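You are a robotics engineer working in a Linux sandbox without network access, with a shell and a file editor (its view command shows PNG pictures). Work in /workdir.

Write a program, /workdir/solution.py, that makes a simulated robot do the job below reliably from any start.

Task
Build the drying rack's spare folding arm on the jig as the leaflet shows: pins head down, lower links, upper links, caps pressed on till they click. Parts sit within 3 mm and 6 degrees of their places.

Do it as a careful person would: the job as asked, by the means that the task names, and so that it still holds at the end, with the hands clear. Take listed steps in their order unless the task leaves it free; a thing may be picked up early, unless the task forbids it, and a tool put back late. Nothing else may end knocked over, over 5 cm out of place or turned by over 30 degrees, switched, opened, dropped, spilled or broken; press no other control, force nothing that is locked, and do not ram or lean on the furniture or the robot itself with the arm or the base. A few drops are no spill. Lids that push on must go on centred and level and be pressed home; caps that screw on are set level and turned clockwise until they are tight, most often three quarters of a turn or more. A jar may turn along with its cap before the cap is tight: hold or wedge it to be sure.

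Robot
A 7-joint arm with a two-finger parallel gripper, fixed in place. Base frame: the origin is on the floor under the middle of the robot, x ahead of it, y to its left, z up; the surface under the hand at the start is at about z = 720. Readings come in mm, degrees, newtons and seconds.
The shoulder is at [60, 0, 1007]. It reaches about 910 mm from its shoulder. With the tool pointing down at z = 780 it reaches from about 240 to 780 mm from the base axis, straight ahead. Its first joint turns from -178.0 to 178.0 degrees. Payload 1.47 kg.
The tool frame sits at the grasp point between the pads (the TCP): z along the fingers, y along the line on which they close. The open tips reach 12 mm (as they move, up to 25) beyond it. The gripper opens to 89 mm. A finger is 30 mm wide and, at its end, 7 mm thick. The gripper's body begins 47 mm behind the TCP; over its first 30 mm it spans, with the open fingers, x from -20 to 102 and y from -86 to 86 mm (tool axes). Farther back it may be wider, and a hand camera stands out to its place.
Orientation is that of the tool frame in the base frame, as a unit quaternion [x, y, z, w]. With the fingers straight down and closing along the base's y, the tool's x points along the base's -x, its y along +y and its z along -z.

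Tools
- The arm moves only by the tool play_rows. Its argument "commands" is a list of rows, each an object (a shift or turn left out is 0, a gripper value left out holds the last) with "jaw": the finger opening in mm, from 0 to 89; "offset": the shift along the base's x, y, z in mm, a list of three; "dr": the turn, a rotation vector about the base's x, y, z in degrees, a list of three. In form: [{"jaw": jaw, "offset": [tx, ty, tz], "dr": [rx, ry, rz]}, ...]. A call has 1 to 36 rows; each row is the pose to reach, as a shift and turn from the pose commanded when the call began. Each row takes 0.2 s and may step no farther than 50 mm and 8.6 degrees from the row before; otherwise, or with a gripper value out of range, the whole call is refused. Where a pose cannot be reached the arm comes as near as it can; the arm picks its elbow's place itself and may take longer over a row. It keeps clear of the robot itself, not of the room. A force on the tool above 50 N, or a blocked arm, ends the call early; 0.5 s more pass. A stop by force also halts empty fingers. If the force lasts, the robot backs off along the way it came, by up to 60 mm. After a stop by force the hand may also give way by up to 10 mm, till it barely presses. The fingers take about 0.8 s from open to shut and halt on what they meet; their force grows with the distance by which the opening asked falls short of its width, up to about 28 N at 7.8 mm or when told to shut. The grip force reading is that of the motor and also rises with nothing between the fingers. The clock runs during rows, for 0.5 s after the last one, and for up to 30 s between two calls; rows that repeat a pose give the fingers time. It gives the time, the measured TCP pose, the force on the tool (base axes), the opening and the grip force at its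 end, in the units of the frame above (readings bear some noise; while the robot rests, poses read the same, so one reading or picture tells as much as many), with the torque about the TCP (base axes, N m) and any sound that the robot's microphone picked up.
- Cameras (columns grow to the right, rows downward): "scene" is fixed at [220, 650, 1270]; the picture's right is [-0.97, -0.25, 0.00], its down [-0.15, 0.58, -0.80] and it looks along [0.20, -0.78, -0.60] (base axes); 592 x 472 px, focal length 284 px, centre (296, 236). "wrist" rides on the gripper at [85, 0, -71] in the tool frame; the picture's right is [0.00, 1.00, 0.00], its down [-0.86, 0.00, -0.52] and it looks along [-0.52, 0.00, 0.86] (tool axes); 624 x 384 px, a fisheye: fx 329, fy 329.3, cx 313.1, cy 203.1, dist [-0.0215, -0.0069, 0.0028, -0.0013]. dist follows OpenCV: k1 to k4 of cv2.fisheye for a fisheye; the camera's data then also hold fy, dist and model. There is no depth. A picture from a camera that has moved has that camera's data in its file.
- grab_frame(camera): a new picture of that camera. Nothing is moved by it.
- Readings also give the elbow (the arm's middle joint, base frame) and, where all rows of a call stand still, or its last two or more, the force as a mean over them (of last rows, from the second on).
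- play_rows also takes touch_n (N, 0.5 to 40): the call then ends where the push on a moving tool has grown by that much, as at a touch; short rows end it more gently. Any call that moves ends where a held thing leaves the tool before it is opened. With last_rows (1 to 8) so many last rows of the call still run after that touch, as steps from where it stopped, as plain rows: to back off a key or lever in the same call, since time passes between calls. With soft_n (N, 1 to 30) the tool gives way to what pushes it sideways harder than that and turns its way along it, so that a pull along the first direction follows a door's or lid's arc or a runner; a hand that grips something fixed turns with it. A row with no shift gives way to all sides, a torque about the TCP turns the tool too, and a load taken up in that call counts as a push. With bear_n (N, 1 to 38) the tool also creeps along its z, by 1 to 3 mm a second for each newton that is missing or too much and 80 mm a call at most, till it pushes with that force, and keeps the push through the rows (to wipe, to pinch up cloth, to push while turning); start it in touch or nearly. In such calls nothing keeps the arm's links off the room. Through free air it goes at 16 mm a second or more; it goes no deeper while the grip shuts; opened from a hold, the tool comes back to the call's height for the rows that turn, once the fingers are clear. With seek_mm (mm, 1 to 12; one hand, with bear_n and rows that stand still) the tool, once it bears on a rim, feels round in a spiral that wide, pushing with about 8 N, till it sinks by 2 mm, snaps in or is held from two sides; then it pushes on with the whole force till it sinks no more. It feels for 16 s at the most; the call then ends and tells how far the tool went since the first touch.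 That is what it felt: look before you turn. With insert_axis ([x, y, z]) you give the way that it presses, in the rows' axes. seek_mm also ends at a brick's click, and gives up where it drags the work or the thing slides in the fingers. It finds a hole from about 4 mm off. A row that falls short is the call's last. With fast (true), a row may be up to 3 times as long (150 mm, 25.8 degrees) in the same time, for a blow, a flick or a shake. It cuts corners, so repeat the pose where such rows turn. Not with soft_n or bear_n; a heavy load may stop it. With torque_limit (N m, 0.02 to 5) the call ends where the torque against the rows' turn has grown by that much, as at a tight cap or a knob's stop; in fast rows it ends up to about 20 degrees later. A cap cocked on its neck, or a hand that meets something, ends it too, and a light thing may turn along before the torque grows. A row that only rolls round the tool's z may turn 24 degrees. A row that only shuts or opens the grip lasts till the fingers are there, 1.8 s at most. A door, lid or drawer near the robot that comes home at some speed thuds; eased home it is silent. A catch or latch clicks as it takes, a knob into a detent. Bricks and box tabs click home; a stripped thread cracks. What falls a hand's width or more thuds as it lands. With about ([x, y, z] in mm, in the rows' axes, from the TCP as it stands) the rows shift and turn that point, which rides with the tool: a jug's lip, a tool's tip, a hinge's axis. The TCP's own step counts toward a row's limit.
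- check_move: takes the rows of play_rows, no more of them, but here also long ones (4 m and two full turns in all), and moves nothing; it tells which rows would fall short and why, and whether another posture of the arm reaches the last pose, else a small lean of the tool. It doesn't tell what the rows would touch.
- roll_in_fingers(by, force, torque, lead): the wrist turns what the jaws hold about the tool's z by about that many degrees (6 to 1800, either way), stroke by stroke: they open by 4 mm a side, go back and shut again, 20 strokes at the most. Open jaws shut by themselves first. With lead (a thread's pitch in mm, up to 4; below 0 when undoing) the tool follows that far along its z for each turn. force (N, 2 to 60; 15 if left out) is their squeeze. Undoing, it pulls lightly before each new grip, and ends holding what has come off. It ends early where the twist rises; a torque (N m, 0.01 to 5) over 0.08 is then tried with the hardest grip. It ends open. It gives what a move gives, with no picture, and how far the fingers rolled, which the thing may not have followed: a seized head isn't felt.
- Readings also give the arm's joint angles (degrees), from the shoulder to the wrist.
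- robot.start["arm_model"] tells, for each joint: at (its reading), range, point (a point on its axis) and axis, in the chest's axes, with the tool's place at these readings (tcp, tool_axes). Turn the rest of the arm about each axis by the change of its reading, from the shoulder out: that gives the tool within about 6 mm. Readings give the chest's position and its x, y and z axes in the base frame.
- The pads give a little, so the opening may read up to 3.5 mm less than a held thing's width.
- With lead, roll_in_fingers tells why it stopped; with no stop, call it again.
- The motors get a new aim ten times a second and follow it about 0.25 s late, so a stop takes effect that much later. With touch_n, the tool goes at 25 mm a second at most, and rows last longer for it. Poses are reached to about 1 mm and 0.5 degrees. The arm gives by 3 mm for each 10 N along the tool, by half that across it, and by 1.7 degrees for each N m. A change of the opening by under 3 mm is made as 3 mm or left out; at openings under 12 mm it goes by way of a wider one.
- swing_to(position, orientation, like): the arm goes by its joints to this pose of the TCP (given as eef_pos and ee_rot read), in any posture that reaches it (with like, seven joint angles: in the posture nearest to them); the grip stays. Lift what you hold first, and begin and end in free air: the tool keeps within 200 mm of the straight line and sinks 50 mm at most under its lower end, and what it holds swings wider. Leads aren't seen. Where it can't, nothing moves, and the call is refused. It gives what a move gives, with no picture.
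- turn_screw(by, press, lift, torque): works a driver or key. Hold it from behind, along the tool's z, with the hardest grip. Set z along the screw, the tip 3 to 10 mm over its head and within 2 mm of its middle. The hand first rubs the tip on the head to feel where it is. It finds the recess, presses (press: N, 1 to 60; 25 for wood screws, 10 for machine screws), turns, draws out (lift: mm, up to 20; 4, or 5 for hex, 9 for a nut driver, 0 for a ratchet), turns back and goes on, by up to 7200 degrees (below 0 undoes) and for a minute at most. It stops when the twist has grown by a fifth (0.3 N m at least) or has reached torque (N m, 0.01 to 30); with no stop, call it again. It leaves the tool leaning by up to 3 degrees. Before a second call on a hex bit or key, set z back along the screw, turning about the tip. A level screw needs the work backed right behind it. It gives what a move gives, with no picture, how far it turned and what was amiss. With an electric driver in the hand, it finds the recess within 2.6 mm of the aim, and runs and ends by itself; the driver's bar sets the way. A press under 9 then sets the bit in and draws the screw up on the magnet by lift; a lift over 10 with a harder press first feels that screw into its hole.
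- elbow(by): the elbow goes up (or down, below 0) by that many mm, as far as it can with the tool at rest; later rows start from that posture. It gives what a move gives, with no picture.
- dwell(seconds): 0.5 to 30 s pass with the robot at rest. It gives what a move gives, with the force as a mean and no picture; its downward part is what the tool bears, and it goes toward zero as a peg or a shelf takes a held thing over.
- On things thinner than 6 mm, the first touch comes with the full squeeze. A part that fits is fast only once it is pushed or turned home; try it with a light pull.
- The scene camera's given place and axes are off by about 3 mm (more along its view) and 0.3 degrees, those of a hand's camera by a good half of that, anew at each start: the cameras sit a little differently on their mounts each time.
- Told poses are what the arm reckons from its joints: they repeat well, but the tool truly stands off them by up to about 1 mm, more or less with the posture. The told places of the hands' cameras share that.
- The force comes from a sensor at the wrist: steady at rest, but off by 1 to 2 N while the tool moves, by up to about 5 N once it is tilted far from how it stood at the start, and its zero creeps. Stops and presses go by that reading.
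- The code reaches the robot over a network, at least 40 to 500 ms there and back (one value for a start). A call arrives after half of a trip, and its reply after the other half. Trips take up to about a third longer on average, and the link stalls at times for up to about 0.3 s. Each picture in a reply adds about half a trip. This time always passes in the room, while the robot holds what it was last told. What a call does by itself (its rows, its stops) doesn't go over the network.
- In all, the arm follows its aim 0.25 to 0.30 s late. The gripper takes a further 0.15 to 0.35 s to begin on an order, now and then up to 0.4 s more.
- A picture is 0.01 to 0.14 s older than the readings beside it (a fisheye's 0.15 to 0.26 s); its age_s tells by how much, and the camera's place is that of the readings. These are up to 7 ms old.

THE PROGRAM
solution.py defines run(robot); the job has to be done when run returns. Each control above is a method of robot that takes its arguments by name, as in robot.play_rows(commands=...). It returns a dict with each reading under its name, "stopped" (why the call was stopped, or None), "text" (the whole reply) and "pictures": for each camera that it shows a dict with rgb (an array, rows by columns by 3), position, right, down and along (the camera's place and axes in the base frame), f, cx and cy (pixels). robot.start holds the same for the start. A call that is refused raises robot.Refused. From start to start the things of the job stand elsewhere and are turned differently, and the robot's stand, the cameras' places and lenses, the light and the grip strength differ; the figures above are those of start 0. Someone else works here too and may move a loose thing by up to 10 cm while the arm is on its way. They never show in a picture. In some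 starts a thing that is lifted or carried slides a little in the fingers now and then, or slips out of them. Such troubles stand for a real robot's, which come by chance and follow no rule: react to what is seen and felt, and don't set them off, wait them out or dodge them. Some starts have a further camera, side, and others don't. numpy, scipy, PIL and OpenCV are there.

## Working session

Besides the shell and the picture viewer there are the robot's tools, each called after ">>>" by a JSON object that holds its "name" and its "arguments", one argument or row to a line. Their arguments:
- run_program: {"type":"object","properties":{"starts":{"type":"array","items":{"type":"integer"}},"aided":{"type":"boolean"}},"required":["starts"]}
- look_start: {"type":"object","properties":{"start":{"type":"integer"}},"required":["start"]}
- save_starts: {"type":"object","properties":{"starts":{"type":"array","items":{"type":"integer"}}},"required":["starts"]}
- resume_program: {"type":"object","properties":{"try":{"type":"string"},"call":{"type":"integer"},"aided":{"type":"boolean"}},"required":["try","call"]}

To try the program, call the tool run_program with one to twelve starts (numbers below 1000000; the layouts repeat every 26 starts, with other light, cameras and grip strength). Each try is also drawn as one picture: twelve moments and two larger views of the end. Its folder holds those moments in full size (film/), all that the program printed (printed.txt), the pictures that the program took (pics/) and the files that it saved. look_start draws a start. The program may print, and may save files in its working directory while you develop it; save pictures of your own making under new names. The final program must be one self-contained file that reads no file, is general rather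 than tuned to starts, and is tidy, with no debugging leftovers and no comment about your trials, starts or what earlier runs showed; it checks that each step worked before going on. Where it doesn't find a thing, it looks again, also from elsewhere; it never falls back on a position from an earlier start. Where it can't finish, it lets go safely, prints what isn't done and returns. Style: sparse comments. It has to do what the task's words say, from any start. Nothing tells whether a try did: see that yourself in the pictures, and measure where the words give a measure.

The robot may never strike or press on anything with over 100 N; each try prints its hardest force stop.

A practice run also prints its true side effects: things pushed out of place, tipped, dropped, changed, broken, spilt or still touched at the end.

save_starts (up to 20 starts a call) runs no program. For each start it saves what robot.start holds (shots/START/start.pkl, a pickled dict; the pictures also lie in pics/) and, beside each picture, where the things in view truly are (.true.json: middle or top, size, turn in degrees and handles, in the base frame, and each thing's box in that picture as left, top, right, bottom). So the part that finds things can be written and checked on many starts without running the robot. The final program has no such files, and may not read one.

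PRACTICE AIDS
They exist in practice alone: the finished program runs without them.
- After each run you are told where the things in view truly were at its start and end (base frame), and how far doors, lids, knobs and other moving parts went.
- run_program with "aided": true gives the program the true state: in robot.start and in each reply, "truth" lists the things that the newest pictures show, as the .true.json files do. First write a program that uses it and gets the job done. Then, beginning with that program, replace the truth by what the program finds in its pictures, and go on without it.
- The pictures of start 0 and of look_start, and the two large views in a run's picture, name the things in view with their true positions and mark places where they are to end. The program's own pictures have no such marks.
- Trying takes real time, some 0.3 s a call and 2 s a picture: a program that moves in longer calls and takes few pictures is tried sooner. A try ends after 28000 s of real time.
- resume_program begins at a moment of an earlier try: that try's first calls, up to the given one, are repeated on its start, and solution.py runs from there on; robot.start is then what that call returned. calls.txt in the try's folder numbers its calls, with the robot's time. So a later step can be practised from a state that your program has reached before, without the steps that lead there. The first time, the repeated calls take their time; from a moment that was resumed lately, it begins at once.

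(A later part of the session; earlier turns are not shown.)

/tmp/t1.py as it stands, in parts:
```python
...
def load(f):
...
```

```bash
cd /workdir && ls -la . src runs | head -80 && cat src/a_head.py src/b_view.py
```

```text
.:
total 56
drwxr-xr-x  8 agent agent 4096 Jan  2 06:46 .
drwxr-xr-x 22 root  root  4096 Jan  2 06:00 ..
-rw-r--r--  1 agent agent  596 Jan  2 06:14 crop.py
-rw-r--r--  1 agent agent 2479 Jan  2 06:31 e.py
-rw-r--r--  1 agent agent 2655 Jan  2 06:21 explib.py
-rw-r--r--  1 agent agent  647 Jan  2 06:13 mont.py
drwxr-xr-x  2 agent agent 4096 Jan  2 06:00 pics
drwxr-xr-x 20 agent agent 4096 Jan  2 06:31 runs
drwxr-xr-x 28 agent agent 4096 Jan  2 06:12 shots
-rw-r--r--  1 agent agent 5134 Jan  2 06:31 solution.py
drwxr-xr-x  2 agent agent 4096 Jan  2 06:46 src
drwxr-xr-x  3 agent agent 4096 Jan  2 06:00 start0
drwxr-xr-x  2 agent agent 4096 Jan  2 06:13 v

runs:
total 80
drwxr-xr-x 20 agent agent 4096 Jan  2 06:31 .
drwxr-xr-x  8 agent agent 4096 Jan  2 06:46 ..
drwxr-xr-x  3 agent agent 4096 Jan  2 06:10 002_start1
drwxr-xr-x  4 agent agent 4096 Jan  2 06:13 004_start4
drwxr-xr-x  4 agent agent 4096 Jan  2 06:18 005_start0
drwxr-xr-x  4 agent agent 4096 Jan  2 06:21 006_start15
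drwxr-xr-x  4 agent agent 4096 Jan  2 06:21 006_start18
drwxr-xr-x  4 agent agent 4096 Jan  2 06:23 007_start28
drwxr-xr-x  4 agent agent 4096 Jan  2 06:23 007_start32
drwxr-xr-x  4 agent agent 4096 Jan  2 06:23 007_start34
drwxr-xr-x  4 agent agent 4096 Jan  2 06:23 007_start36
drwxr-xr-x  4 agent agent 4096 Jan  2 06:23 007_start39
drwxr-xr-x  4 agent agent 4096 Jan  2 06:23 007_start42
drwxr-xr-x  4 agent agent 4096 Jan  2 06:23 007_start45
drwxr-xr-x  4 agent agent 4096 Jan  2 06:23 007_start46
drwxr-xr-x  4 agent agent 4096 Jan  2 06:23 007_start47
drwxr-xr-x  4 agent agent 4096 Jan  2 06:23 007_start51
drwxr-xr-x  4 agent agent 4096 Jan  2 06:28 008_start0
drwxr-xr-x  4 agent agent 4096 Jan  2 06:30 009_start0
drwxr-xr-x  4 agent agent 4096 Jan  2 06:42 010_start0

src:
total 24
drwxr-xr-x 2 agent agent  4096 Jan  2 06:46 .
drwxr-xr-x 8 agent agent  4096 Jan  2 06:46 ..
-rw-r--r-- 1 agent agent  2640 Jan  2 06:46 a_head.py
-rw-r--r-- 1 agent agent 12056 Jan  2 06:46 b_view.py
"""Builds the drying rack's spare folding arm on its jig: pins, lower links, upper links, caps.

Lengths are in mm and angles in degrees, in the base frame unless named otherwise.
"""
from dataclasses import dataclass

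import cv2
import numpy as np
from scipy import ndimage
from scipy.optimize import least_squares
from scipy.spatial.transform import Rotation

TABLE, BOARD_TOP, JIG_TOP, RAIL_TOP, SOCKET_TOP = 720., 729., 732., 741., 752.
SOCKET_DEPTH, SOCKET_OUTER, SOCKET_INNER = 6., 14., 8.5
SOCKETS = np.array([[55., 0, 0], [0, 60, 0], [0, -60, 0], [-55, 0, 0]])
JIG_HALF, BOARD_HALF = (80., 150.), (100., 115.)
PITCH, LINK_HALF, LINK_THICK, LINK_HOLE = 81.4, 10., 5., 4.5
RAIL_OFFSET, RAIL_HALF = 53., 4.5
PIN, CAP, LINK = 'pin', 'cap', 'link'
# Coaxial cylinders (from, to, radius), measured from the middle along the axis that points up when assembled.
SHAPES = {PIN: [(-13., -7., 7.9), (-7., 13., 3.9)], CAP: [(-7., 7., 9.4)]}
LYING = {PIN: (103., 5.8), CAP: (90., 9.4)}

PAD_HALF, PAD_THICK, PAD_REACH = 15., 7., 25.
CAMERA = np.array([85., 0, -70])
HOVER, TRAVEL = 812., 835.
UP = np.array([0., 0, 1])


def unit(v):
    v = np.asarray(v, float)
    return v / np.maximum(np.linalg.norm(v, axis=-1, keepdims=True), 1e-9)


def turn(vector):
    return Rotation.from_rotvec(np.radians(vector)).as_matrix()


def heading(yaw):
    a = np.radians(yaw)
    return np.stack([np.cos(a), np.sin(a), 0 * a], -1)


def yaw_of(v):
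    return float(np.degrees(np.arctan2(v[1], v[0])))


def angle(a, b):
    return float(np.degrees(np.arccos(np.clip(unit(a) @ unit(b), -1, 1))))


def wrap(a):
    return (a + 180) % 360 - 180


def apart(a, b):
    return float(np.hypot(a[0] - b[0], a[1] - b[1]))


def at(p, z):
    return np.array([p[0], p[1], z], float)


def hand(yaw, tilt=0.):
    """Fingers down with the camera towards yaw; a positive tilt raises the camera's side."""
    return turn([0, 0, yaw]) @ turn([0, -tilt, 0]) @ np.diag([1., -1, -1])


def box_points(xs, ys, zs):
    return np.stack(np.meshgrid(xs, ys, zs), -1).reshape(-1, 3).astype(float)


@dataclass(eq=False)
class Part:
    """A loose part. A link's centre lies on its top face and its axis points to its square end."""
    kind: str
    centre: np.ndarray
    axis: np.ndarray = None
    score: float = 0.
    failures: int = 0

    @property
    def tilt(self):
        return angle(self.axis, UP)


@dataclass
class Plate:
    centre: np.ndarray
    yaw: float

    def place(self, local):
        return self.centre + np.asarray(local) @ turn([0, 0, self.yaw]).T

    def local(self, points):
        return (points - self.centre) @ turn([0, 0, self.yaw])


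class View:
    """A wrist picture as log colours (yellow, red, light, white), read at points in the room."""

    def __init__(self, picture, tcp, rotation, opening, mount):
        self.picture, self.tcp, self.rotation, self.mount = picture, tcp, rotation, mount
        self.axes = np.array([picture['right'], picture['down'], picture['along']], float)
        rgb = cv2.GaussianBlur(picture['rgb'].astype(np.float32), (0, 0), .7)
        r, g, b = np.moveaxis(np.log(rgb + 6), 2, 0)
        self.colour = np.dstack([(r + g) / 2 - b, r - g, (r + g + b) / 3, np.minimum(np.minimum(r, g), b)])
        self.gleam = np.clip(np.minimum(rgb[..., :2].min(2) - 215, rgb[..., 1] - rgb[..., 2] - 15) / 15, 0, 1)
        self.clear = self.unmasked(opening)

    @property
    def eye(self):
        return self.picture['position'] + self.mount[:3] @ self.axes

    def unmasked(self, opening):
        height, width = self.colour.shape[:2]
        rows, cols = np.ogrid[:height, :width]
        mask = (np.hypot(cols - width / 2, rows - height / 2) < .54 * width).astype(np.uint8)
        mask[[0, 1, -2, -1]] = mask[:, [0, 1, -2, -1]] = 0
        reach = PAD_REACH - max(0., opening - 20) ** 2.4 / 2050
        for side in (-1, 1):
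            for thick, low, high in ((9, 2, -22), (16, -19, -45), (36, -32, -60)):
                ys = side * (opening / 2 + np.array([-2, thick]))
                corners = box_points([-17, 17], ys, [reach + low, reach + high])
                pixels = self.project(self.tcp + corners @ self.rotation.T)
                cv2.fillConvexPoly(mask, cv2.convexHull(pixels.astype(np.int32)), 0)
        return mask.astype(np.float32)

    def project(self, points):
        pic = self.picture
        c = ((points - self.eye) @ (self.axes.T @ turn(self.mount[3:]))).astype(np.float32)
        radius = np.maximum(np.hypot(c[..., 0], c[..., 1]), 1e-6)
        t = np.minimum(np.arctan2(radius, c[..., 2]), 1.4)
        k, t2 = [float(d) for d in pic['dist']], t * t
        scale = t * (1 + t2 * (k[0] + t2 * (k[1] + t2 * (k[2] + t2 * k[3])))) / radius
        return np.stack([pic['f'] * scale * c[..., 0] + pic['cx'] - .5,
                         pic['fy'] * scale * c[..., 1] + pic['cy'] - .5], -1)

    def read(self, points, image=None):
        """The image's values at rows of points, and whether each point can be seen."""
        pixels = self.project(points).astype(np.float32)
        values = cv2.remap(self.colour if image is None else image, pixels, None, cv2.INTER_LINEAR,
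                           borderMode=cv2.BORDER_REPLICATE)
        return values, cv2.remap(self.clear, pixels, None, cv2.INTER_NEAREST) > .5

    def brass(self, wood):
        return np.maximum(np.clip((self.colour[..., 0] - wood[0] - .05) / .3, 0, 1), self.gleam).astype(np.float32)


class Grid:
    """A level raster of the work area."""

    def __init__(self, low, high, step):
        self.low, self.step = np.array(low[:2], float), step
        xs, ys = (np.arange(low[i], high[i], step) for i in (0, 1))
        self.xy = np.stack(np.meshgrid(xs, ys, indexing='ij'), -1)

    def points(self, z):
        return np.dstack([self.xy, np.full(self.xy.shape[:2], z)])

    def lookup(self, image, points):
        index = np.rint((points[..., :2] - self.low) / self.step).astype(int)
        return image[np.clip(index[..., 0], 0, image.shape[0] - 1), np.clip(index[..., 1], 0, image.shape[1] - 1)]

    def ring(self, inner, outer):
        n = int(outer / self.step) + 1
        r = np.hypot(*np.ogrid[-n:n + 1, -n:n + 1]) * self.step
        return ((r >= inner) & (r <= outer)).astype(np.uint8)

    def mean(self, image, inner, outer):
        kernel = self.ring(inner, outer).astype(np.float32)
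        return cv2.filter2D(image, -1, kernel / kernel.sum())

    def peaks(self, score, least, spacing):
        tops = (score >= cv2.dilate(score, self.ring(0, spacing))) & (score > least)
        return sorted(zip(score[tops], self.xy[tops]), key=lambda peak: -peak[0])


def climb(score, start, spread, reach, rounds=10, count=120):
    """Maximises score(poses, reach) by a shrinking random search; reach is the edge probe's length."""
    rng = np.random.default_rng(0)
    best, spread = np.array(start, float), np.array(spread, float)
    for probe in np.geomspace(*reach, rounds):
        poses = best + rng.normal(size=(count, len(best))) * spread
        poses[0] = best
        elite = poses[np.argsort(-score(poses, probe))[:count // 10]]
        best, spread = elite.mean(0), .3 * spread + .7 * elite.std(0)
    return best, float(score(best[None], reach[1])[0])


def edge_score(view, outline, reach, image=None):
    """How well the picture shows edges along outlines (points, outward normals, weights) of something pale,
    or of whatever is high in the given image."""
    points, normals, weights = outline
    inner, seen_inner = view.read(points - reach * normals, image)
    outer, seen_outer = view.read(points + reach * normals, image)
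    step = inner - outer
    if image is None:
        size = np.sqrt(4 * step[..., 0] ** 2 + 6 * step[..., 1] ** 2 + step[..., 2] ** 2)
        step = size / (size + .2) * np.where(step[..., 3] > -.02, 1, .35)
    weights = np.broadcast_to(weights, step.shape)
    seen = weights * (seen_inner & seen_outer)
    return (step * seen).sum(1) / np.maximum(seen.sum(1), .5 * weights.sum(1))


def round_outline(kind, centres, axes, eye):
    """Outlines of pins or caps, as seen from eye."""
    centres, axes = centres[:, None], unit(axes)[:, None]
    sight = unit(eye - centres)
    facing = (sight * axes).sum(-1, keepdims=True)
    near = unit(sight - facing * axes + 1e-6)
    across, along = np.cross(axes, near), unit(axes - facing * sight + 1e-6)
    side_on = np.sqrt(np.maximum(1 - facing ** 2, 1e-6))
    phi = np.radians(np.linspace(-80, 80, 9))[:, None]
    arc = np.hypot(np.cos(phi), facing * np.sin(phi)) * np.pi / 9
    pieces = []
    for n, (low, high, radius) in enumerate(SHAPES[kind]):
        found = []
        for end, height in ((-1, low), (1, high))[n:]:
            rim = radius - 1.1 * n
            for half in (1, -1) if kind == CAP else (1,):
                radial = np.sin(phi) * across - half * np.where(end * facing > 0, 1, -1) * np.cos(phi) * near
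                normal = unit(half * end * np.cos(phi) * along + abs(facing) * np.sin(phi) * across)
                shown = 1 if half == 1 else np.clip(3 * end * facing, 0, .7)
                found.append((centres + height * axes + rim * radial, normal, rim * arc * shown))
        heights = np.linspace(low + 1, high - 1 - 2 * n, int((high - low) / 2.5))[:, None]
        for side in (-1, 1):
            line = centres + heights * axes + side * radius * across
            found.append((line, np.broadcast_to(side * across, line.shape), 2.5 * side_on + 0 * heights))
        points, normals, weights = (np.concatenate(item, 1) for item in zip(*found))
        for low, high, radius in SHAPES[kind][:n] + SHAPES[kind][n + 1:]:
            offset = points + .5 * normals - centres
            a, b = (offset * along).sum(-1, keepdims=True), (offset * across).sum(-1, keepdims=True)
            beyond = (a - np.clip(a, low * side_on, high * side_on)) / np.maximum(abs(facing), .05)
            weights = weights * (np.hypot(beyond, b) > radius)
        pieces.append((points, normals, weights[..., 0]))
    return [np.concatenate(item, 1) for item in zip(*pieces)]


def circle(centre, radius, count, outward=1, span=(0, 360)):
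    normals = heading(np.linspace(*span, count, endpoint=False) + (span[1] - span[0]) / count / 2)
    return np.asarray(centre) + radius * normals, outward * normals


def segment(a, b, normal, count):
    return np.linspace(a, b, count), np.tile(np.array(normal, float), (count, 1))


def joined(*curves):
    return [np.concatenate(item) for item in zip(*curves)]


def rectangle(half, z=0., outward=1):
    x, y = half
    return joined(*(segment([s * x, 5 - y, z], [s * x, y - 5, z], [s * outward, 0, 0], 16) for s in (-1, 1)),
                  *(segment([5 - x, s * y, z], [x - 5, s * y, z], [0, s * outward, 0], 16) for s in (-1, 1)))


def socket_outline(centre):
    return joined(circle(centre, SOCKET_OUTER, 20), circle(centre, SOCKET_INNER, 12, -1))


JIG_OUTLINE = joined(*(socket_outline(s) for s in SOCKETS), rectangle(JIG_HALF, JIG_TOP - SOCKET_TOP, -1))
LINK_OUTLINE = joined(*(circle([x, 0, 0], LINK_HOLE, 12, -1) for x in (-PITCH, 0, PITCH)),
                      *(segment([-PITCH, s * LINK_HALF, 0], [PITCH, s * LINK_HALF, 0], [0, s, 0], 20) for s in (-1, 1)),
                      *(circle([s * PITCH, 0, 0], LINK_HALF, 3, span=(70 - 90 * s, 110 - 90 * s)) for s in (-1, 1)))


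def flat_score(views, outline):
    """Scores a rigid outline at poses (x, y, z, yaw) or (x, y, z, yaw, rise of its x axis)."""
    def score(poses, reach):
        rise = poses[:, 4] if poses.shape[1] > 4 else 0 * poses[:, 3]
        frames = Rotation.from_euler('yz', np.c_[-rise, poses[:, 3]], degrees=True).as_matrix().transpose(0, 2, 1)
        placed = poses[:, None, :3] + outline[0] @ frames, outline[1] @ frames, 1.
        return np.mean([edge_score(view, placed, reach) for view in views], 0)
    return score


def round_score(views, kind, wood):
    images = [view.brass(wood) if kind == PIN else None for view in views]

    def score(poses, reach):
        return np.mean([edge_score(view, round_outline(kind, poses[:, :3], poses[:, 3:], view.eye), reach, image)
                        for view, image in zip(views, images)], 0)
    return score


def fit_round(views, kind, near, wood, levels=(TABLE, BOARD_TOP, JIG_TOP)):
    """The pose of the pin or cap near a point: standing, lying or leaning."""
    score, rng, count = round_score(views, kind, wood), np.random.default_rng(0), 700
    lying_tilt, lying_height = LYING[kind]
    fits = []
    for tilt, height, tries in ((0, SHAPES[kind][-1][1], 1), (lying_tilt, lying_height, 3), (50, 13, 1)):
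        centres = np.c_[near[:2] + rng.normal(size=(count, 2)) * 3.5, rng.choice(levels, count) + height]
        axes = heading(rng.uniform(0, 360, count)) * np.sin(np.radians(tilt)) + UP * np.cos(np.radians(tilt))
        poses = np.c_[centres, axes]
        poses = poses[np.argsort(-score(poses, 2.))]
        for _ in range(tries):
            pose, value = climb(score, poses[0], [1.3] * 3 + [.13] * 3, (1.8, .6))
            fits.append((value, pose))
            poses = poses[poses[:, 3:] @ poses[0, 3:] < .85]
    pose, value = climb(score, max(fits, key=lambda fit: fit[0])[1], [.5] * 3 + [.05] * 3, (.8, .6), 8)
    return Part(kind, pose[:3], unit(pose[3:]), value)


def hole_darkness(view, cap, end):
    """How much darker the middle of one end of a cap is than its rim; the upper half is the one to trust."""
    axis = end * cap.axis
    high = unit(UP - axis[2] * axis) if abs(axis[2]) < .9 else unit(np.cross(axis, [1, 0, 0]))
    phi = np.radians(np.linspace(-70, 70, 9))[:, None]
    radial = np.cos(phi) * high + np.sin(phi) * np.cross(axis, high)
    colour, _ = view.read(cap.centre + 7 * axis + np.array([1., 2.2, 6, 7.2])[:, None, None] * radial)
    return float(np.median(colour[2:, :, 2]) - np.median(colour[:2, :, 2]))


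def spot(view, kind, grid, wood):
    """A map of how much each place of the grid looks like a pin or a cap."""
    points = grid.points(TABLE + 15)
    colour, seen = view.read(points)
    seen = cv2.erode(seen.astype(np.uint8), grid.ring(0, 9)) * (np.linalg.norm(points - view.eye, axis=2) < 480)
    colour = colour - wood
    if kind == PIN:
        return grid.mean(np.clip(colour[..., 0] - .05, 0, .6), 0, 5) * seen
    face = grid.mean(colour, 4, 7)
    smooth = grid.mean(np.ascontiguousarray(colour[..., 3]), 0, 2.5)
    shifts = np.rint(heading(np.arange(0., 360, 30))[:, :2] * 16 / grid.step).astype(int)
    around = np.sort([np.roll(smooth, shift, (0, 1)) for shift in shifts], 0)[-3]
    tint = np.hypot(face[..., 0] + .2, 1.5 * (face[..., 1] + .1))
    return (face[..., 3] - around - 2 * np.maximum(tint - .12, 0)) * seen
```

```bash
cd /workdir && cat explib.py && cat /tmp/t1.py && cat /tmp/geo.py && cat mont.py crop.py
```

```text
import numpy as np, pickle
from scipy.spatial.transform import Rotation as Rot
np.set_printoptions(precision=2,suppress=True,linewidth=200)
def rv(v): return Rot.from_rotvec(np.radians(v)).as_matrix()
def hand(yaw,tilt=0.):
    # yaw: heading of the camera side (tool x); tilt>0 lifts the camera side
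    return rv([0,0,yaw])@rv([0,-tilt,0])@np.diag([1.,-1,-1])
class Arm:
    def __init__(s,robot):
        s.robot=robot; s.m=robot.start['arm_model']; s.chest=np.array(robot.start['chest position']); s.jaw=89; s.note(robot.start)
    def note(s,r):
        s.r=r; s.p=np.array(r['eef_pos'],float); s.R=Rot.from_quat(r['ee_rot']).as_matrix(); s.q=np.array(r['joint angles']); return r
    def fk(s,q):
        m=s.m;R=np.eye(3);t=s.chest.copy();pts=[];ax=[]
        for i in range(7):
            p=np.array(m['point'][i]);a=np.array(m['axis'][i]);a=a/np.linalg.norm(a)
            pts.append(R@p+t);ax.append(R@a)
            Ri=rv(a*(q[i]-m['at'][i])); t=t+R@(p-Ri@p);R=R@Ri
        return R@m['tcp']+t,R@np.array(m['tool_axes']).T,np.array(pts),np.array(ax)
    def ik(s,p,R,q=None):
        az=np.degrees(np.arctan2(p[1],p[0]-60))
        if q is None: q=np.array([az,10,0,120,0,60,0.]); 
        q=np.array(q,float)
        for i in range(100):
            p0,R0,pts,ax=s.fk(q)
            e=np.r_[(p-p0)/300,Rot.from_matrix(R@R0.T).as_rotvec()]
            J=np.vstack([np.cross(ax,p0-pts).T/300,ax.T])[:,[0,1,3,4,5,6]]
            d=np.linalg.solve(J.T@J+1e-3*np.eye(6),J.T@e); d*=min(1,.3/max(abs(d).max(),1e-9))
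            q[[0,1,3,4,5,6]]+=np.degrees(d)
            if abs(e).max()<1e-4:break
        q[6]=(q[6]+180)%360-180
        return q
    def swing(s,p,R):
        p=np.array(p,float);q=s.ik(p,R)
        r=s.note(s.robot.swing_to(position=list(p),orientation=list(Rot.from_matrix(R).as_quat()),like=list(q)))
        d=abs(q-s.q).max()
        if d>5: print('swing want',q,'got',s.q)
        return r
    def go(s,p,R=None,jaw=None,step=40,hold=1,**kw):
        if jaw is not None: s.jaw=jaw
        d=np.array(p)-s.p; w=Rot.from_matrix(R@s.R.T).as_rotvec(degrees=True) if R is not None else np.zeros(3)
        n=int(max(1,np.ceil(np.linalg.norm(d)/step),np.ceil(np.linalg.norm(w)/8)))
        rows=[{'jaw':s.jaw,'offset':list(d*(i+1)/n),'dr':list(w*(i+1)/n)} for i in range(n)]
        r=s.note(s.robot.play_rows(commands=rows+[rows[-1]]*hold,**kw))
        s.err=(s.p-p, Rot.from_matrix(s.R@R.T).as_rotvec(degrees=True) if R is not None else 0)
        return r
    def grip(s,jaw,n=3):
        s.jaw=jaw; return s.note(s.robot.play_rows(commands=[{'jaw':jaw}]*n))
    def look(s):
        return s.robot.grab_frame(camera='wrist')
import pickle,glob,sys,time
exec(open('src/a_head.py').read()+open('src/b_view.py').read())
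np.set_printoptions(precision=2,suppress=True,linewidth=200)
def load(f):
    d=pickle.load(open(f,'rb')); mount=np.zeros(6)
    for x in d: x['v']=View(x['pic'],x['p'],x['R'],89,mount)
    g=Grid((300,-500),(700,500),4.)
    cs=[]
    for x in d[:5]:
        c,s=x['v'].read(g.points(720)); cs.append(c[s])
    c=np.concatenate(cs); c=c[c[:,0]>np.percentile(c[:,0],50)]
    return d,np.median(c,0).astype(np.float32),mount
if __name__=='__main__':
  for f in sorted(glob.glob('runs/00[67]*/data.pkl')):
    d,wood,mount=load(f); print(f,wood)
    cl=[x for x in d if isinstance(x['tag'],dict) and x['tag']['name']!='flat link']
    for a,b in zip(cl[::2],cl[1::2]):
        t=a['tag'];kind=PIN if t['name']=='pivot pin' else CAP; c=np.array(t['centre'])
        g=Grid(c-45,c+45,1.); pk=[g.peaks(spot(x['v'],kind,g,wood),-.2,12) for x in(a,b)]
        pk=[min(p[:3],key=lambda q:apart(q[1],c)) if p else (0,c[:2]) for p in pk]
        t0=time.time(); p=fit_round([a['v'],b['v']],kind,(pk[0][1]+pk[1][1])/2,wood)
        tl=p.tilt if kind==PIN else min(p.tilt,180-p.tilt); tt=t['tilt'] if kind==PIN else min(t['tilt'],180-t['tilt'])
        bad=np.linalg.norm(p.centre-c)>3 or abs(tl-tt)>5 or min(pk[0][0],pk[1][0])<.15 or p.score<.4
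        if bad or tt or t['tilt']: print('  ','!!' if bad else '  ',kind,t['tilt'],'spots %.2f %.0f %.2f %.0f'%(pk[0][0],apart(pk[0][1],c),pk[1][0],apart(pk[1][1],c)),p.centre-c,'tilt %.0f s %.2f t %.1f'%(tl,p.score,time.time()-t0),[[(round(float(unit(x['v'].eye-c)@p.axis*e),1),round(hole_darkness(x['v'],p,e),2)) for e in(1,-1) if unit(x['v'].eye-c)@p.axis*e>0] for x in(a,b)] if kind==CAP else '')
import pickle,glob,cv2,numpy as np
from scipy.spatial.transform import Rotation as Rot
from scipy.optimize import least_squares
from scipy import ndimage as ndi
np.set_printoptions(precision=2,suppress=True,linewidth=200)
def proj(pic,P,cal=np.zeros(7)):
    A=np.array([pic['right'],pic['down'],pic['along']])
    c=((P-pic['position'])@A.T-cal[:3])@Rot.from_rotvec(np.radians(cal[3:6])).as_matrix()
    r=np.hypot(c[...,0],c[...,1]);t=np.arctan2(r,c[...,2]);k=pic['dist']
    s=t*(1+k[0]*t**2+k[1]*t**4+k[2]*t**6+k[3]*t**8)/np.maximum(r,1e-9)*(1+cal[6]/100)
    return np.stack([pic['f']*s*c[...,0]+pic['cx']-.5,pic['fy']*s*c[...,1]+pic['cy']-.5],-1)
def circ(c,r,n=48):
    a=np.arange(n)*2*np.pi/n
    return c+r*np.c_[np.cos(a),np.sin(a),0*a]
def edges(g,uv,nrm,W):
    s=np.arange(-W,W+.01,.25)
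    p=uv[:,None]+nrm[:,None]*s[None,:,None]
    pr=ndi.map_coordinates(g,[p[...,1],p[...,0]],order=1)
    d=-ndi.gaussian_filter1d(pr,2.5,order=1,axis=1,mode='nearest')*4
    i=np.clip(d.argmax(1),1,len(s)-2);k=np.arange(len(i))
    a,b,c=d[k,i-1],d[k,i],d[k,i+1]
    off=s[i]+.25*np.clip(.5*(a-c)/np.minimum(a-2*b+c,-1e-6),-1,1)
    return uv+nrm*off[:,None],b
def model(x):
    c=x[:3];a=np.radians(x[3]);u=np.array([np.cos(a),np.sin(a),0]);v=np.array([-u[1],u[0],0])
    return [c+u*x[4],c-u*x[4],c+v*x[5],c-v*x[5]]
for f in sorted(glob.glob('runs/007*/data.pkl')):
    d=pickle.load(open(f,'rb'));V=[x for x in d if x['tag']=='jig']+[d[2]]
    tr=V[0]['truth'];tr=tr['things'] if isinstance(tr,dict) else tr
    j=[t for t in tr if t['name']=='link jig'][0]['centre']
    x=np.r_[j[0],j[1],752,0,53,60,14,8.7,np.zeros(7)]
    for it,W in enumerate([7,5,3,2,2]):
        obs=[]
        for v in V:
            g=v['pic']['rgb'].astype(float).mean(2)
            for k,c in enumerate(model(x)):
                for ri,sg in((6,1),(7,-1)):
                    uv=proj(v['pic'],circ(c,x[ri]),x[8:]);t=np.roll(uv,-1,0)-np.roll(uv,1,0);n=np.c_[t[:,1],-t[:,0]];n/=np.linalg.norm(n,axis=1)[:,None]
                    n*=np.sign(((uv-uv.mean(0))*n).sum(1))[:,None]*sg
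                    e,w=edges(g,uv,n,W); obs.append((v,k,ri,e,n,(w>6)*np.minimum(w/20,1)))
        def res(x):
            m=model(x)
            return np.concatenate([((proj(v['pic'],circ(m[k],x[ri]),x[8:])-e)*n).sum(1)*w for v,k,ri,e,n,w in obs]+[(x[2]-752)*np.ones(1)*.5,x[14:]*1,x[8:11]*.2,x[11:14]*1])
        r=least_squares(res,x,loss='soft_l1',f_scale=.4);x=r.x
    print(f[9:16],(x[:3]-[j[0],j[1],752]),x[3:8],'cal',x[8:],'rms',np.sqrt(np.mean(r.fun**2)).round(2),np.median(abs(r.fun)).round(2))
import sys,cv2,numpy as np
out=sys.argv[1]; sc=float(sys.argv[2]); cols=int(sys.argv[3]); fs=sys.argv[4:]
ims=[]
for f in fs:
    rot=f.endswith(':r'); f=f[:-2] if rot else f
    im=cv2.imread(f)
    if rot: im=im[::-1,::-1].copy()
    im=cv2.resize(im,None,fx=sc,fy=sc,interpolation=cv2.INTER_CUBIC)
    cv2.putText(im,f.split('/')[-1],(5,14),0,0.45,(0,255,255),1)
    ims.append(im)
h=max(i.shape[0] for i in ims);w=max(i.shape[1] for i in ims)
ims=[np.pad(i,((0,h-i.shape[0]),(0,w-i.shape[1]),(0,0))) for i in ims]
while len(ims)%cols: ims.append(ims[0]*0)
cv2.imwrite(out,np.vstack([np.hstack(ims[i:i+cols]) for i in range(0,len(ims),cols)]))
import sys,cv2,numpy as np
# crop.py out size scale cols file:x:y ...
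out=sys.argv[1]; S=int(sys.argv[2]); sc=float(sys.argv[3]); cols=int(sys.argv[4])
ims=[]
for a in sys.argv[5:]:
    f,x,y=a.split(':'); x=int(x);y=int(y)
    im=np.pad(cv2.imread(f),((S,S),(S,S),(0,0)))
    c=im[y+S//2:y+S//2+S,x+S//2:x+S//2+S]
    c=cv2.resize(c,None,fx=sc,fy=sc,interpolation=cv2.INTER_CUBIC)
    cv2.putText(c,f.split('/')[-1][:3],(3,12),0,0.4,(0,255,255),1)
    ims.append(c)
while len(ims)%cols: ims.append(ims[0]*0)
cv2.imwrite(out,np.vstack([np.hstack(ims[i:i+cols]) for i in range(0,len(ims),cols)]))
```

```bash
cd /workdir && ls runs/007_start32/ runs/007_start32/pics | head -60; cat /tmp/dump.py; python3 - <<'E'
import pickle
d=pickle.load(open('runs/007_start36/data.pkl','rb'))
import numpy as np
np.set_printoptions(precision=1,suppress=True,linewidth=200)
for x in d: print(x['tag'] if isinstance(x['tag'],str) else (x['tag']['name'],x['tag']['centre'],x['tag'].get('tilt')), x['p'], x['R'][:,0], x['R'][:,2])
print(d[5]['truth'])
E
```

```text
runs/007_start32/:
calls.txt
data.pkl
film
film.png
pics
printed.txt
solution.py

runs/007_start32/pics:
000_scene.json
000_scene.png
000_wrist.json
000_wrist.png
002_wrist.json
002_wrist.png
005_wrist.json
005_wrist.png
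007_wrist.json
007_wrist.png
009_wrist.json
009_wrist.png
011_wrist.json
011_wrist.png
014_wrist.json
014_wrist.png
017_wrist.json
017_wrist.png
019_wrist.json
019_wrist.png
022_wrist.json
022_wrist.png
024_wrist.json
024_wrist.png
027_wrist.json
027_wrist.png
029_wrist.json
029_wrist.png
032_wrist.json
032_wrist.png
034_wrist.json
034_wrist.png
037_wrist.json
037_wrist.png
039_wrist.json
039_wrist.png
042_wrist.json
042_wrist.png
044_wrist.json
044_wrist.png
047_wrist.json
047_wrist.png
049_wrist.json
049_wrist.png
052_wrist.json
052_wrist.png
054_wrist.json
054_wrist.png
056_wrist.json
056_wrist.png
import json,glob,pickle,sys
for s in range(26):
    try: d=pickle.load(open(f'shots/{s}/start.pkl','rb'))
    except Exception as e: continue
    seen={}
    for f in sorted(glob.glob(f'shots/{s}/pics/*.true.json')):
        for t in json.load(open(f))['things']:
            if 'centre' not in t: print('??',t); continue
            seen[(t['name'],tuple(t['centre']))]=t
    print('==',s,d['eef_pos'],{c:[round(x) for x in p['position']] for c,p in d['pictures'].items() if c!='wrist'})
    line={}
    for k in sorted(seen):
        t=seen[k]
        ex={a:b for a,b in t.items() if a not in('name','centre','size','yaw','tilt','foot_top_z','box')}
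        line.setdefault(t['name'],[]).append('%d,%d,%d'%tuple(t['centre'])+(' y%d'%t['yaw'] if 'yaw' in t and ('pin' not in t['name'] or t.get('tilt')not in(0,180)) else '')+(' T%s'%t.get('tilt') if t.get('tilt') else '')+(str(ex) if ex else ''))
    for k,v in line.items(): print('  ',k,' | '.join(v))
survey [505.4 367.8 946.4] [0.8 0.3 0.5] [ 0.5  0.2 -0.9]
survey [503.2 182.8 946.4] [0.8 0.2 0.5] [ 0.5  0.1 -0.9]
survey [503.1  -0.1 946.4] [0.9 0.  0.5] [ 0.5  0.  -0.9]
survey [ 503.8 -183.1  946.3] [ 0.8 -0.2  0.5] [ 0.5 -0.1 -0.9]
survey [ 505.6 -366.6  946.2] [ 0.8 -0.3  0.5] [ 0.5 -0.2 -0.9]
jig [588.3  72.  849.6] [1. 0. 0.] [ 0.  0. -1.]
jig [588.3  69.9 850. ] [ 0. -1.  0.] [ 0. -0. -1.]
jig [588.1  69.4 849.9] [-0.9 -0.3 -0. ] [-0.  0. -1.]
jig [588.   70.1 850.1] [0. 1. 0.] [-0.  0. -1.]
('pin cap', [587.0, -337.0, 736.0], 0) [ 586.3 -338.7  810.2] [1.  0.3 0. ] [-0.  0. -1.]
('pin cap', [587.0, -337.0, 736.0], 0) [ 587.1 -337.2  810.4] [ 0.1 -1.   0. ] [-0. -0. -1.]
('flat link', [628.0, -225.0, 743.0], 0) [ 627.7 -224.7  809.8] [-0. -1. -0.] [ 0.  0. -1.]
('flat link', [628.0, -225.0, 743.0], 0) [ 628.  -225.2  809.9] [-0.  1. -0.] [-0. -0. -1.]
('pivot pin', [738.0, -212.0, 726.0], 103) [ 738.  -212.5  809.9] [0.5 0.9 0. ] [ 0. -0. -1.]
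('pivot pin', [738.0, -212.0, 726.0], 103) [ 738.4 -212.   810.6] [-0.1 -1.   0. ] [ 0. -0. -1.]
('pivot pin', [583.0, -210.0, 742.0], 0) [ 582.8 -209.6  810. ] [ 0.3 -1.  -0. ] [-0.  0. -1.]
('pivot pin', [583.0, -210.0, 742.0], 0) [ 583.4 -210.5  810.4] [ 0.9  0.5 -0. ] [-0. -0. -1.]
('pin cap', [542.0, -192.0, 736.0], 0) [ 541.8 -191.5  810.2] [ 0.9  0.5 -0. ] [-0. -0. -1.]
('pin cap', [542.0, -192.0, 736.0], 0) [ 542.3 -192.2  809.6] [ 0.3 -0.9  0. ] [ 0. -0. -1.]
('pivot pin', [665.0, 233.0, 726.0], 103) [665.3 231.8 809.3] [ 0.5 -0.9  0. ] [ 0. -0. -1.]
('pivot pin', [665.0, 233.0, 726.0], 103) [664.7 233.2 809.5] [-0.2  1.  -0. ] [ 0. -0. -1.]
('pin cap', [723.0, 262.0, 727.0], 0) [723.5 262.1 809.8] [-0.2  1.   0. ] [ 0.1  0.  -1. ]
('pin cap', [723.0, 262.0, 727.0], 0) [723.2 262.  809.8] [ 0.5 -0.9  0. ] [ 0.1  0.  -1. ]
('pivot pin', [475.0, 335.0, 726.0], 103) [474.7 334.3 810.2] [ 1.  -0.2  0. ] [ 0. -0. -1.]
('pivot pin', [475.0, 335.0, 726.0], 103) [475.1 334.7 809.8] [ 0.  1. -0.] [ 0. -0. -1.]
('pin cap', [567.0, 358.0, 736.0], 0) [567.2 358.1 809.4] [ 0.1  1.  -0. ] [-0. -0. -1.]
('pin cap', [567.0, 358.0, 736.0], 0) [567.2 358.2 810.3] [ 1.  -0.3  0. ] [-0. -0. -1.]
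('flat link', [618.0, 365.0, 743.0], 0) [618.  365.  809.9] [ 0. -1.  0.] [-0. -0. -1.]
('flat link', [618.0, 365.0, 743.0], 0) [618.  364.7 810.1] [ 0.  1. -0.] [-0. -0. -1.]
[{'name': 'pivot pin', 'centre': [475.0, 335.0, 726.0], 'size': [16.0, 16.0, 26.0], 'yaw': 42.0, 'tilt': 103, 'foot_top_z': [714.0, 738.0]}, {'name': 'pivot pin', 'centre': [665.0, 233.0, 726.0], 'size': [16.0, 16.0, 26.0], 'yaw': -47.0, 'tilt': 103, 'foot_top_z': [714.0, 738.0]}, {'name': 'pivot pin', 'centre': [583.0, -210.0, 742.0], 'size': [16.0, 16.0, 26.0], 'yaw': -153.0, 'tilt': 0, 'foot_top_z': [729.0, 755.0]}, {'name': 'pivot pin', 'centre': [738.0, -212.0, 726.0], 'size': [16.0, 16.0, 26.0], 'yaw': -94.0, 'tilt': 103, 'foot_top_z': [714.0, 738.0]}, {'name': 'flat link', 'centre': [618.0, 365.0, 743.0], 'size': [182.0, 20.0, 5.0], 'yaw': -91.0, 'tilt': 0, 'foot_top_z': [741.0, 746.0]}, {'name': 'flat link', 'centre': [628.0, -225.0, 743.0], 'size': [182.0, 20.0, 5.0], 'yaw': -90.0, 'tilt': 0, 'foot_top_z': [741.0, 746.0]}, {'name': 'flat link', 'centre': [673.0, 365.0, 743.0], 'size': [182.0, 20.0, 5.0], 'yaw': -91.0, 'tilt': 0, 'foot_top_z': [741.0, 746.0]}, {'name': 'flat link', 'centre': [683.0, -225.0, 743.0], 'size': [182.0, 20.0, 5.0], 'yaw': -90.0, 'tilt': 0, 'foot_top_z': [741.0, 746.0]}, {'name': 'pin cap', 'centre': [567.0, 358.0, 736.0], 'size': [19.0, 19.0, 14.0], 'yaw': 74.0, 'tilt': 0, 'foot_top_z': [729.0, 743.0]}, {'name': 'pin cap', 'centre': [723.0, 262.0, 727.0], 'size': [19.0, 19.0, 14.0], 'yaw': 98.0, 'tilt': 0, 'foot_top_z': [720.0, 734.0]}, {'name': 'pin cap', 'centre': [542.0, -192.0, 736.0], 'size': [19.0, 19.0, 14.0], 'yaw': -95.0, 'tilt': 0, 'foot_top_z': [729.0, 743.0]}, {'name': 'pin cap', 'centre': [587.0, -337.0, 736.0], 'size': [19.0, 19.0, 14.0], 'yaw': -169.0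, 'tilt': 0, 'foot_top_z': [729.0, 743.0]}, {'name': 'link jig', 'centre': [588.0, 70.0, 736.0], 'size': [300.0, 160.0, 32.0], 'yaw': -90.0, 'tilt': 0, 'foot_top_z': [720.0, 752.0]}, {'name': 'green parts board', 'centre': [598.0, 365.0, 730.0], 'size': [230.0, 200.0, 21.0], 'yaw': -91.0, 'tilt': 0, 'foot_top_z': [720.0, 741.0]}, {'name': 'blue parts board', 'centre': [608.0, -225.0, 730.0], 'size': [230.0, 200.0, 21.0], 'yaw': -90.0, 'tilt': 0, 'foot_top_z': [720.0, 741.0]}]
```

View /workdir/start0/pics/000_scene.png

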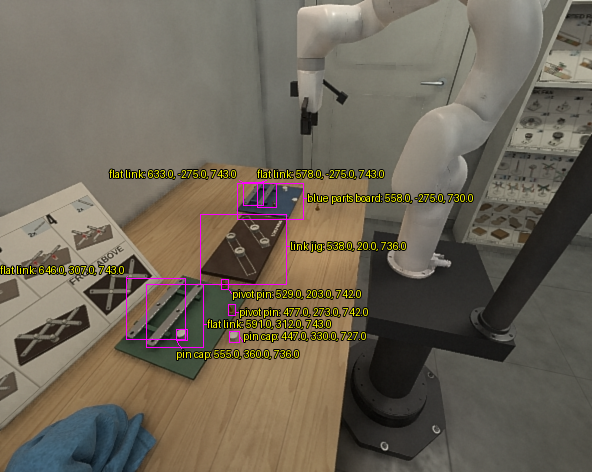

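```bash
cd /workdir && P=runs/007_start36/pics && ls $P | grep png | tr '\n' ' ' && python3 mont.py v/m.png 1 3 $P/002_wrist.png $P/007_wrist.png $P/011_wrist.png $P/014_wrist.png $P/017_wrist.png $P/019_wrist.png $P/034_wrist.png $P/037_wrist.png $P/039_wrist.png
```

```text
000_scene.png 000_side.png 000_wrist.png 002_wrist.png 005_wrist.png 007_wrist.png 009_wrist.png 012_wrist.png 014_wrist.png 017_wrist.png 019_wrist.png 022_wrist.png 024_wrist.png 027_wrist.png 029_wrist.png 032_wrist.png 034_wrist.png 037_wrist.png 039_wrist.png 042_wrist.png 044_wrist.png 046_wrist.png 049_wrist.png 052_wrist.png 054_wrist.png 057_wrist.png 059_wrist.png 062_wrist.png 064_wrist.png 067_wrist.png 069_wrist.png 072_wrist.png [ WARN:0@0.023] global loadsave.cpp:275 findDecoder imread_('runs/007_start36/pics/011_wrist.png'): can't open/read file: check file path/integrity
Traceback (most recent call last):
  File "/workdir/mont.py", line 8, in <module>
    im=cv2.resize(im,None,fx=sc,fy=sc,interpolation=cv2.INTER_CUBIC)
cv2.error: OpenCV(4.12.0) /io/opencv/modules/imgproc/src/resize.cpp:4208: error: (-215:Assertion failed) !ssize.empty() in function 'resize'
```

View /workdir/v/m.png

```text
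The path /workdir/v/m.png does not exist. Please provide a valid path.
```

```bash
cd /workdir && P=runs/007_start36/pics && python3 mont.py v/m.png 1 3 $P/002_wrist.png $P/007_wrist.png $P/012_wrist.png $P/014_wrist.png $P/017_wrist.png $P/019_wrist.png $P/034_wrist.png $P/037_wrist.png $P/039_wrist.png
```

```text
(no output)
```

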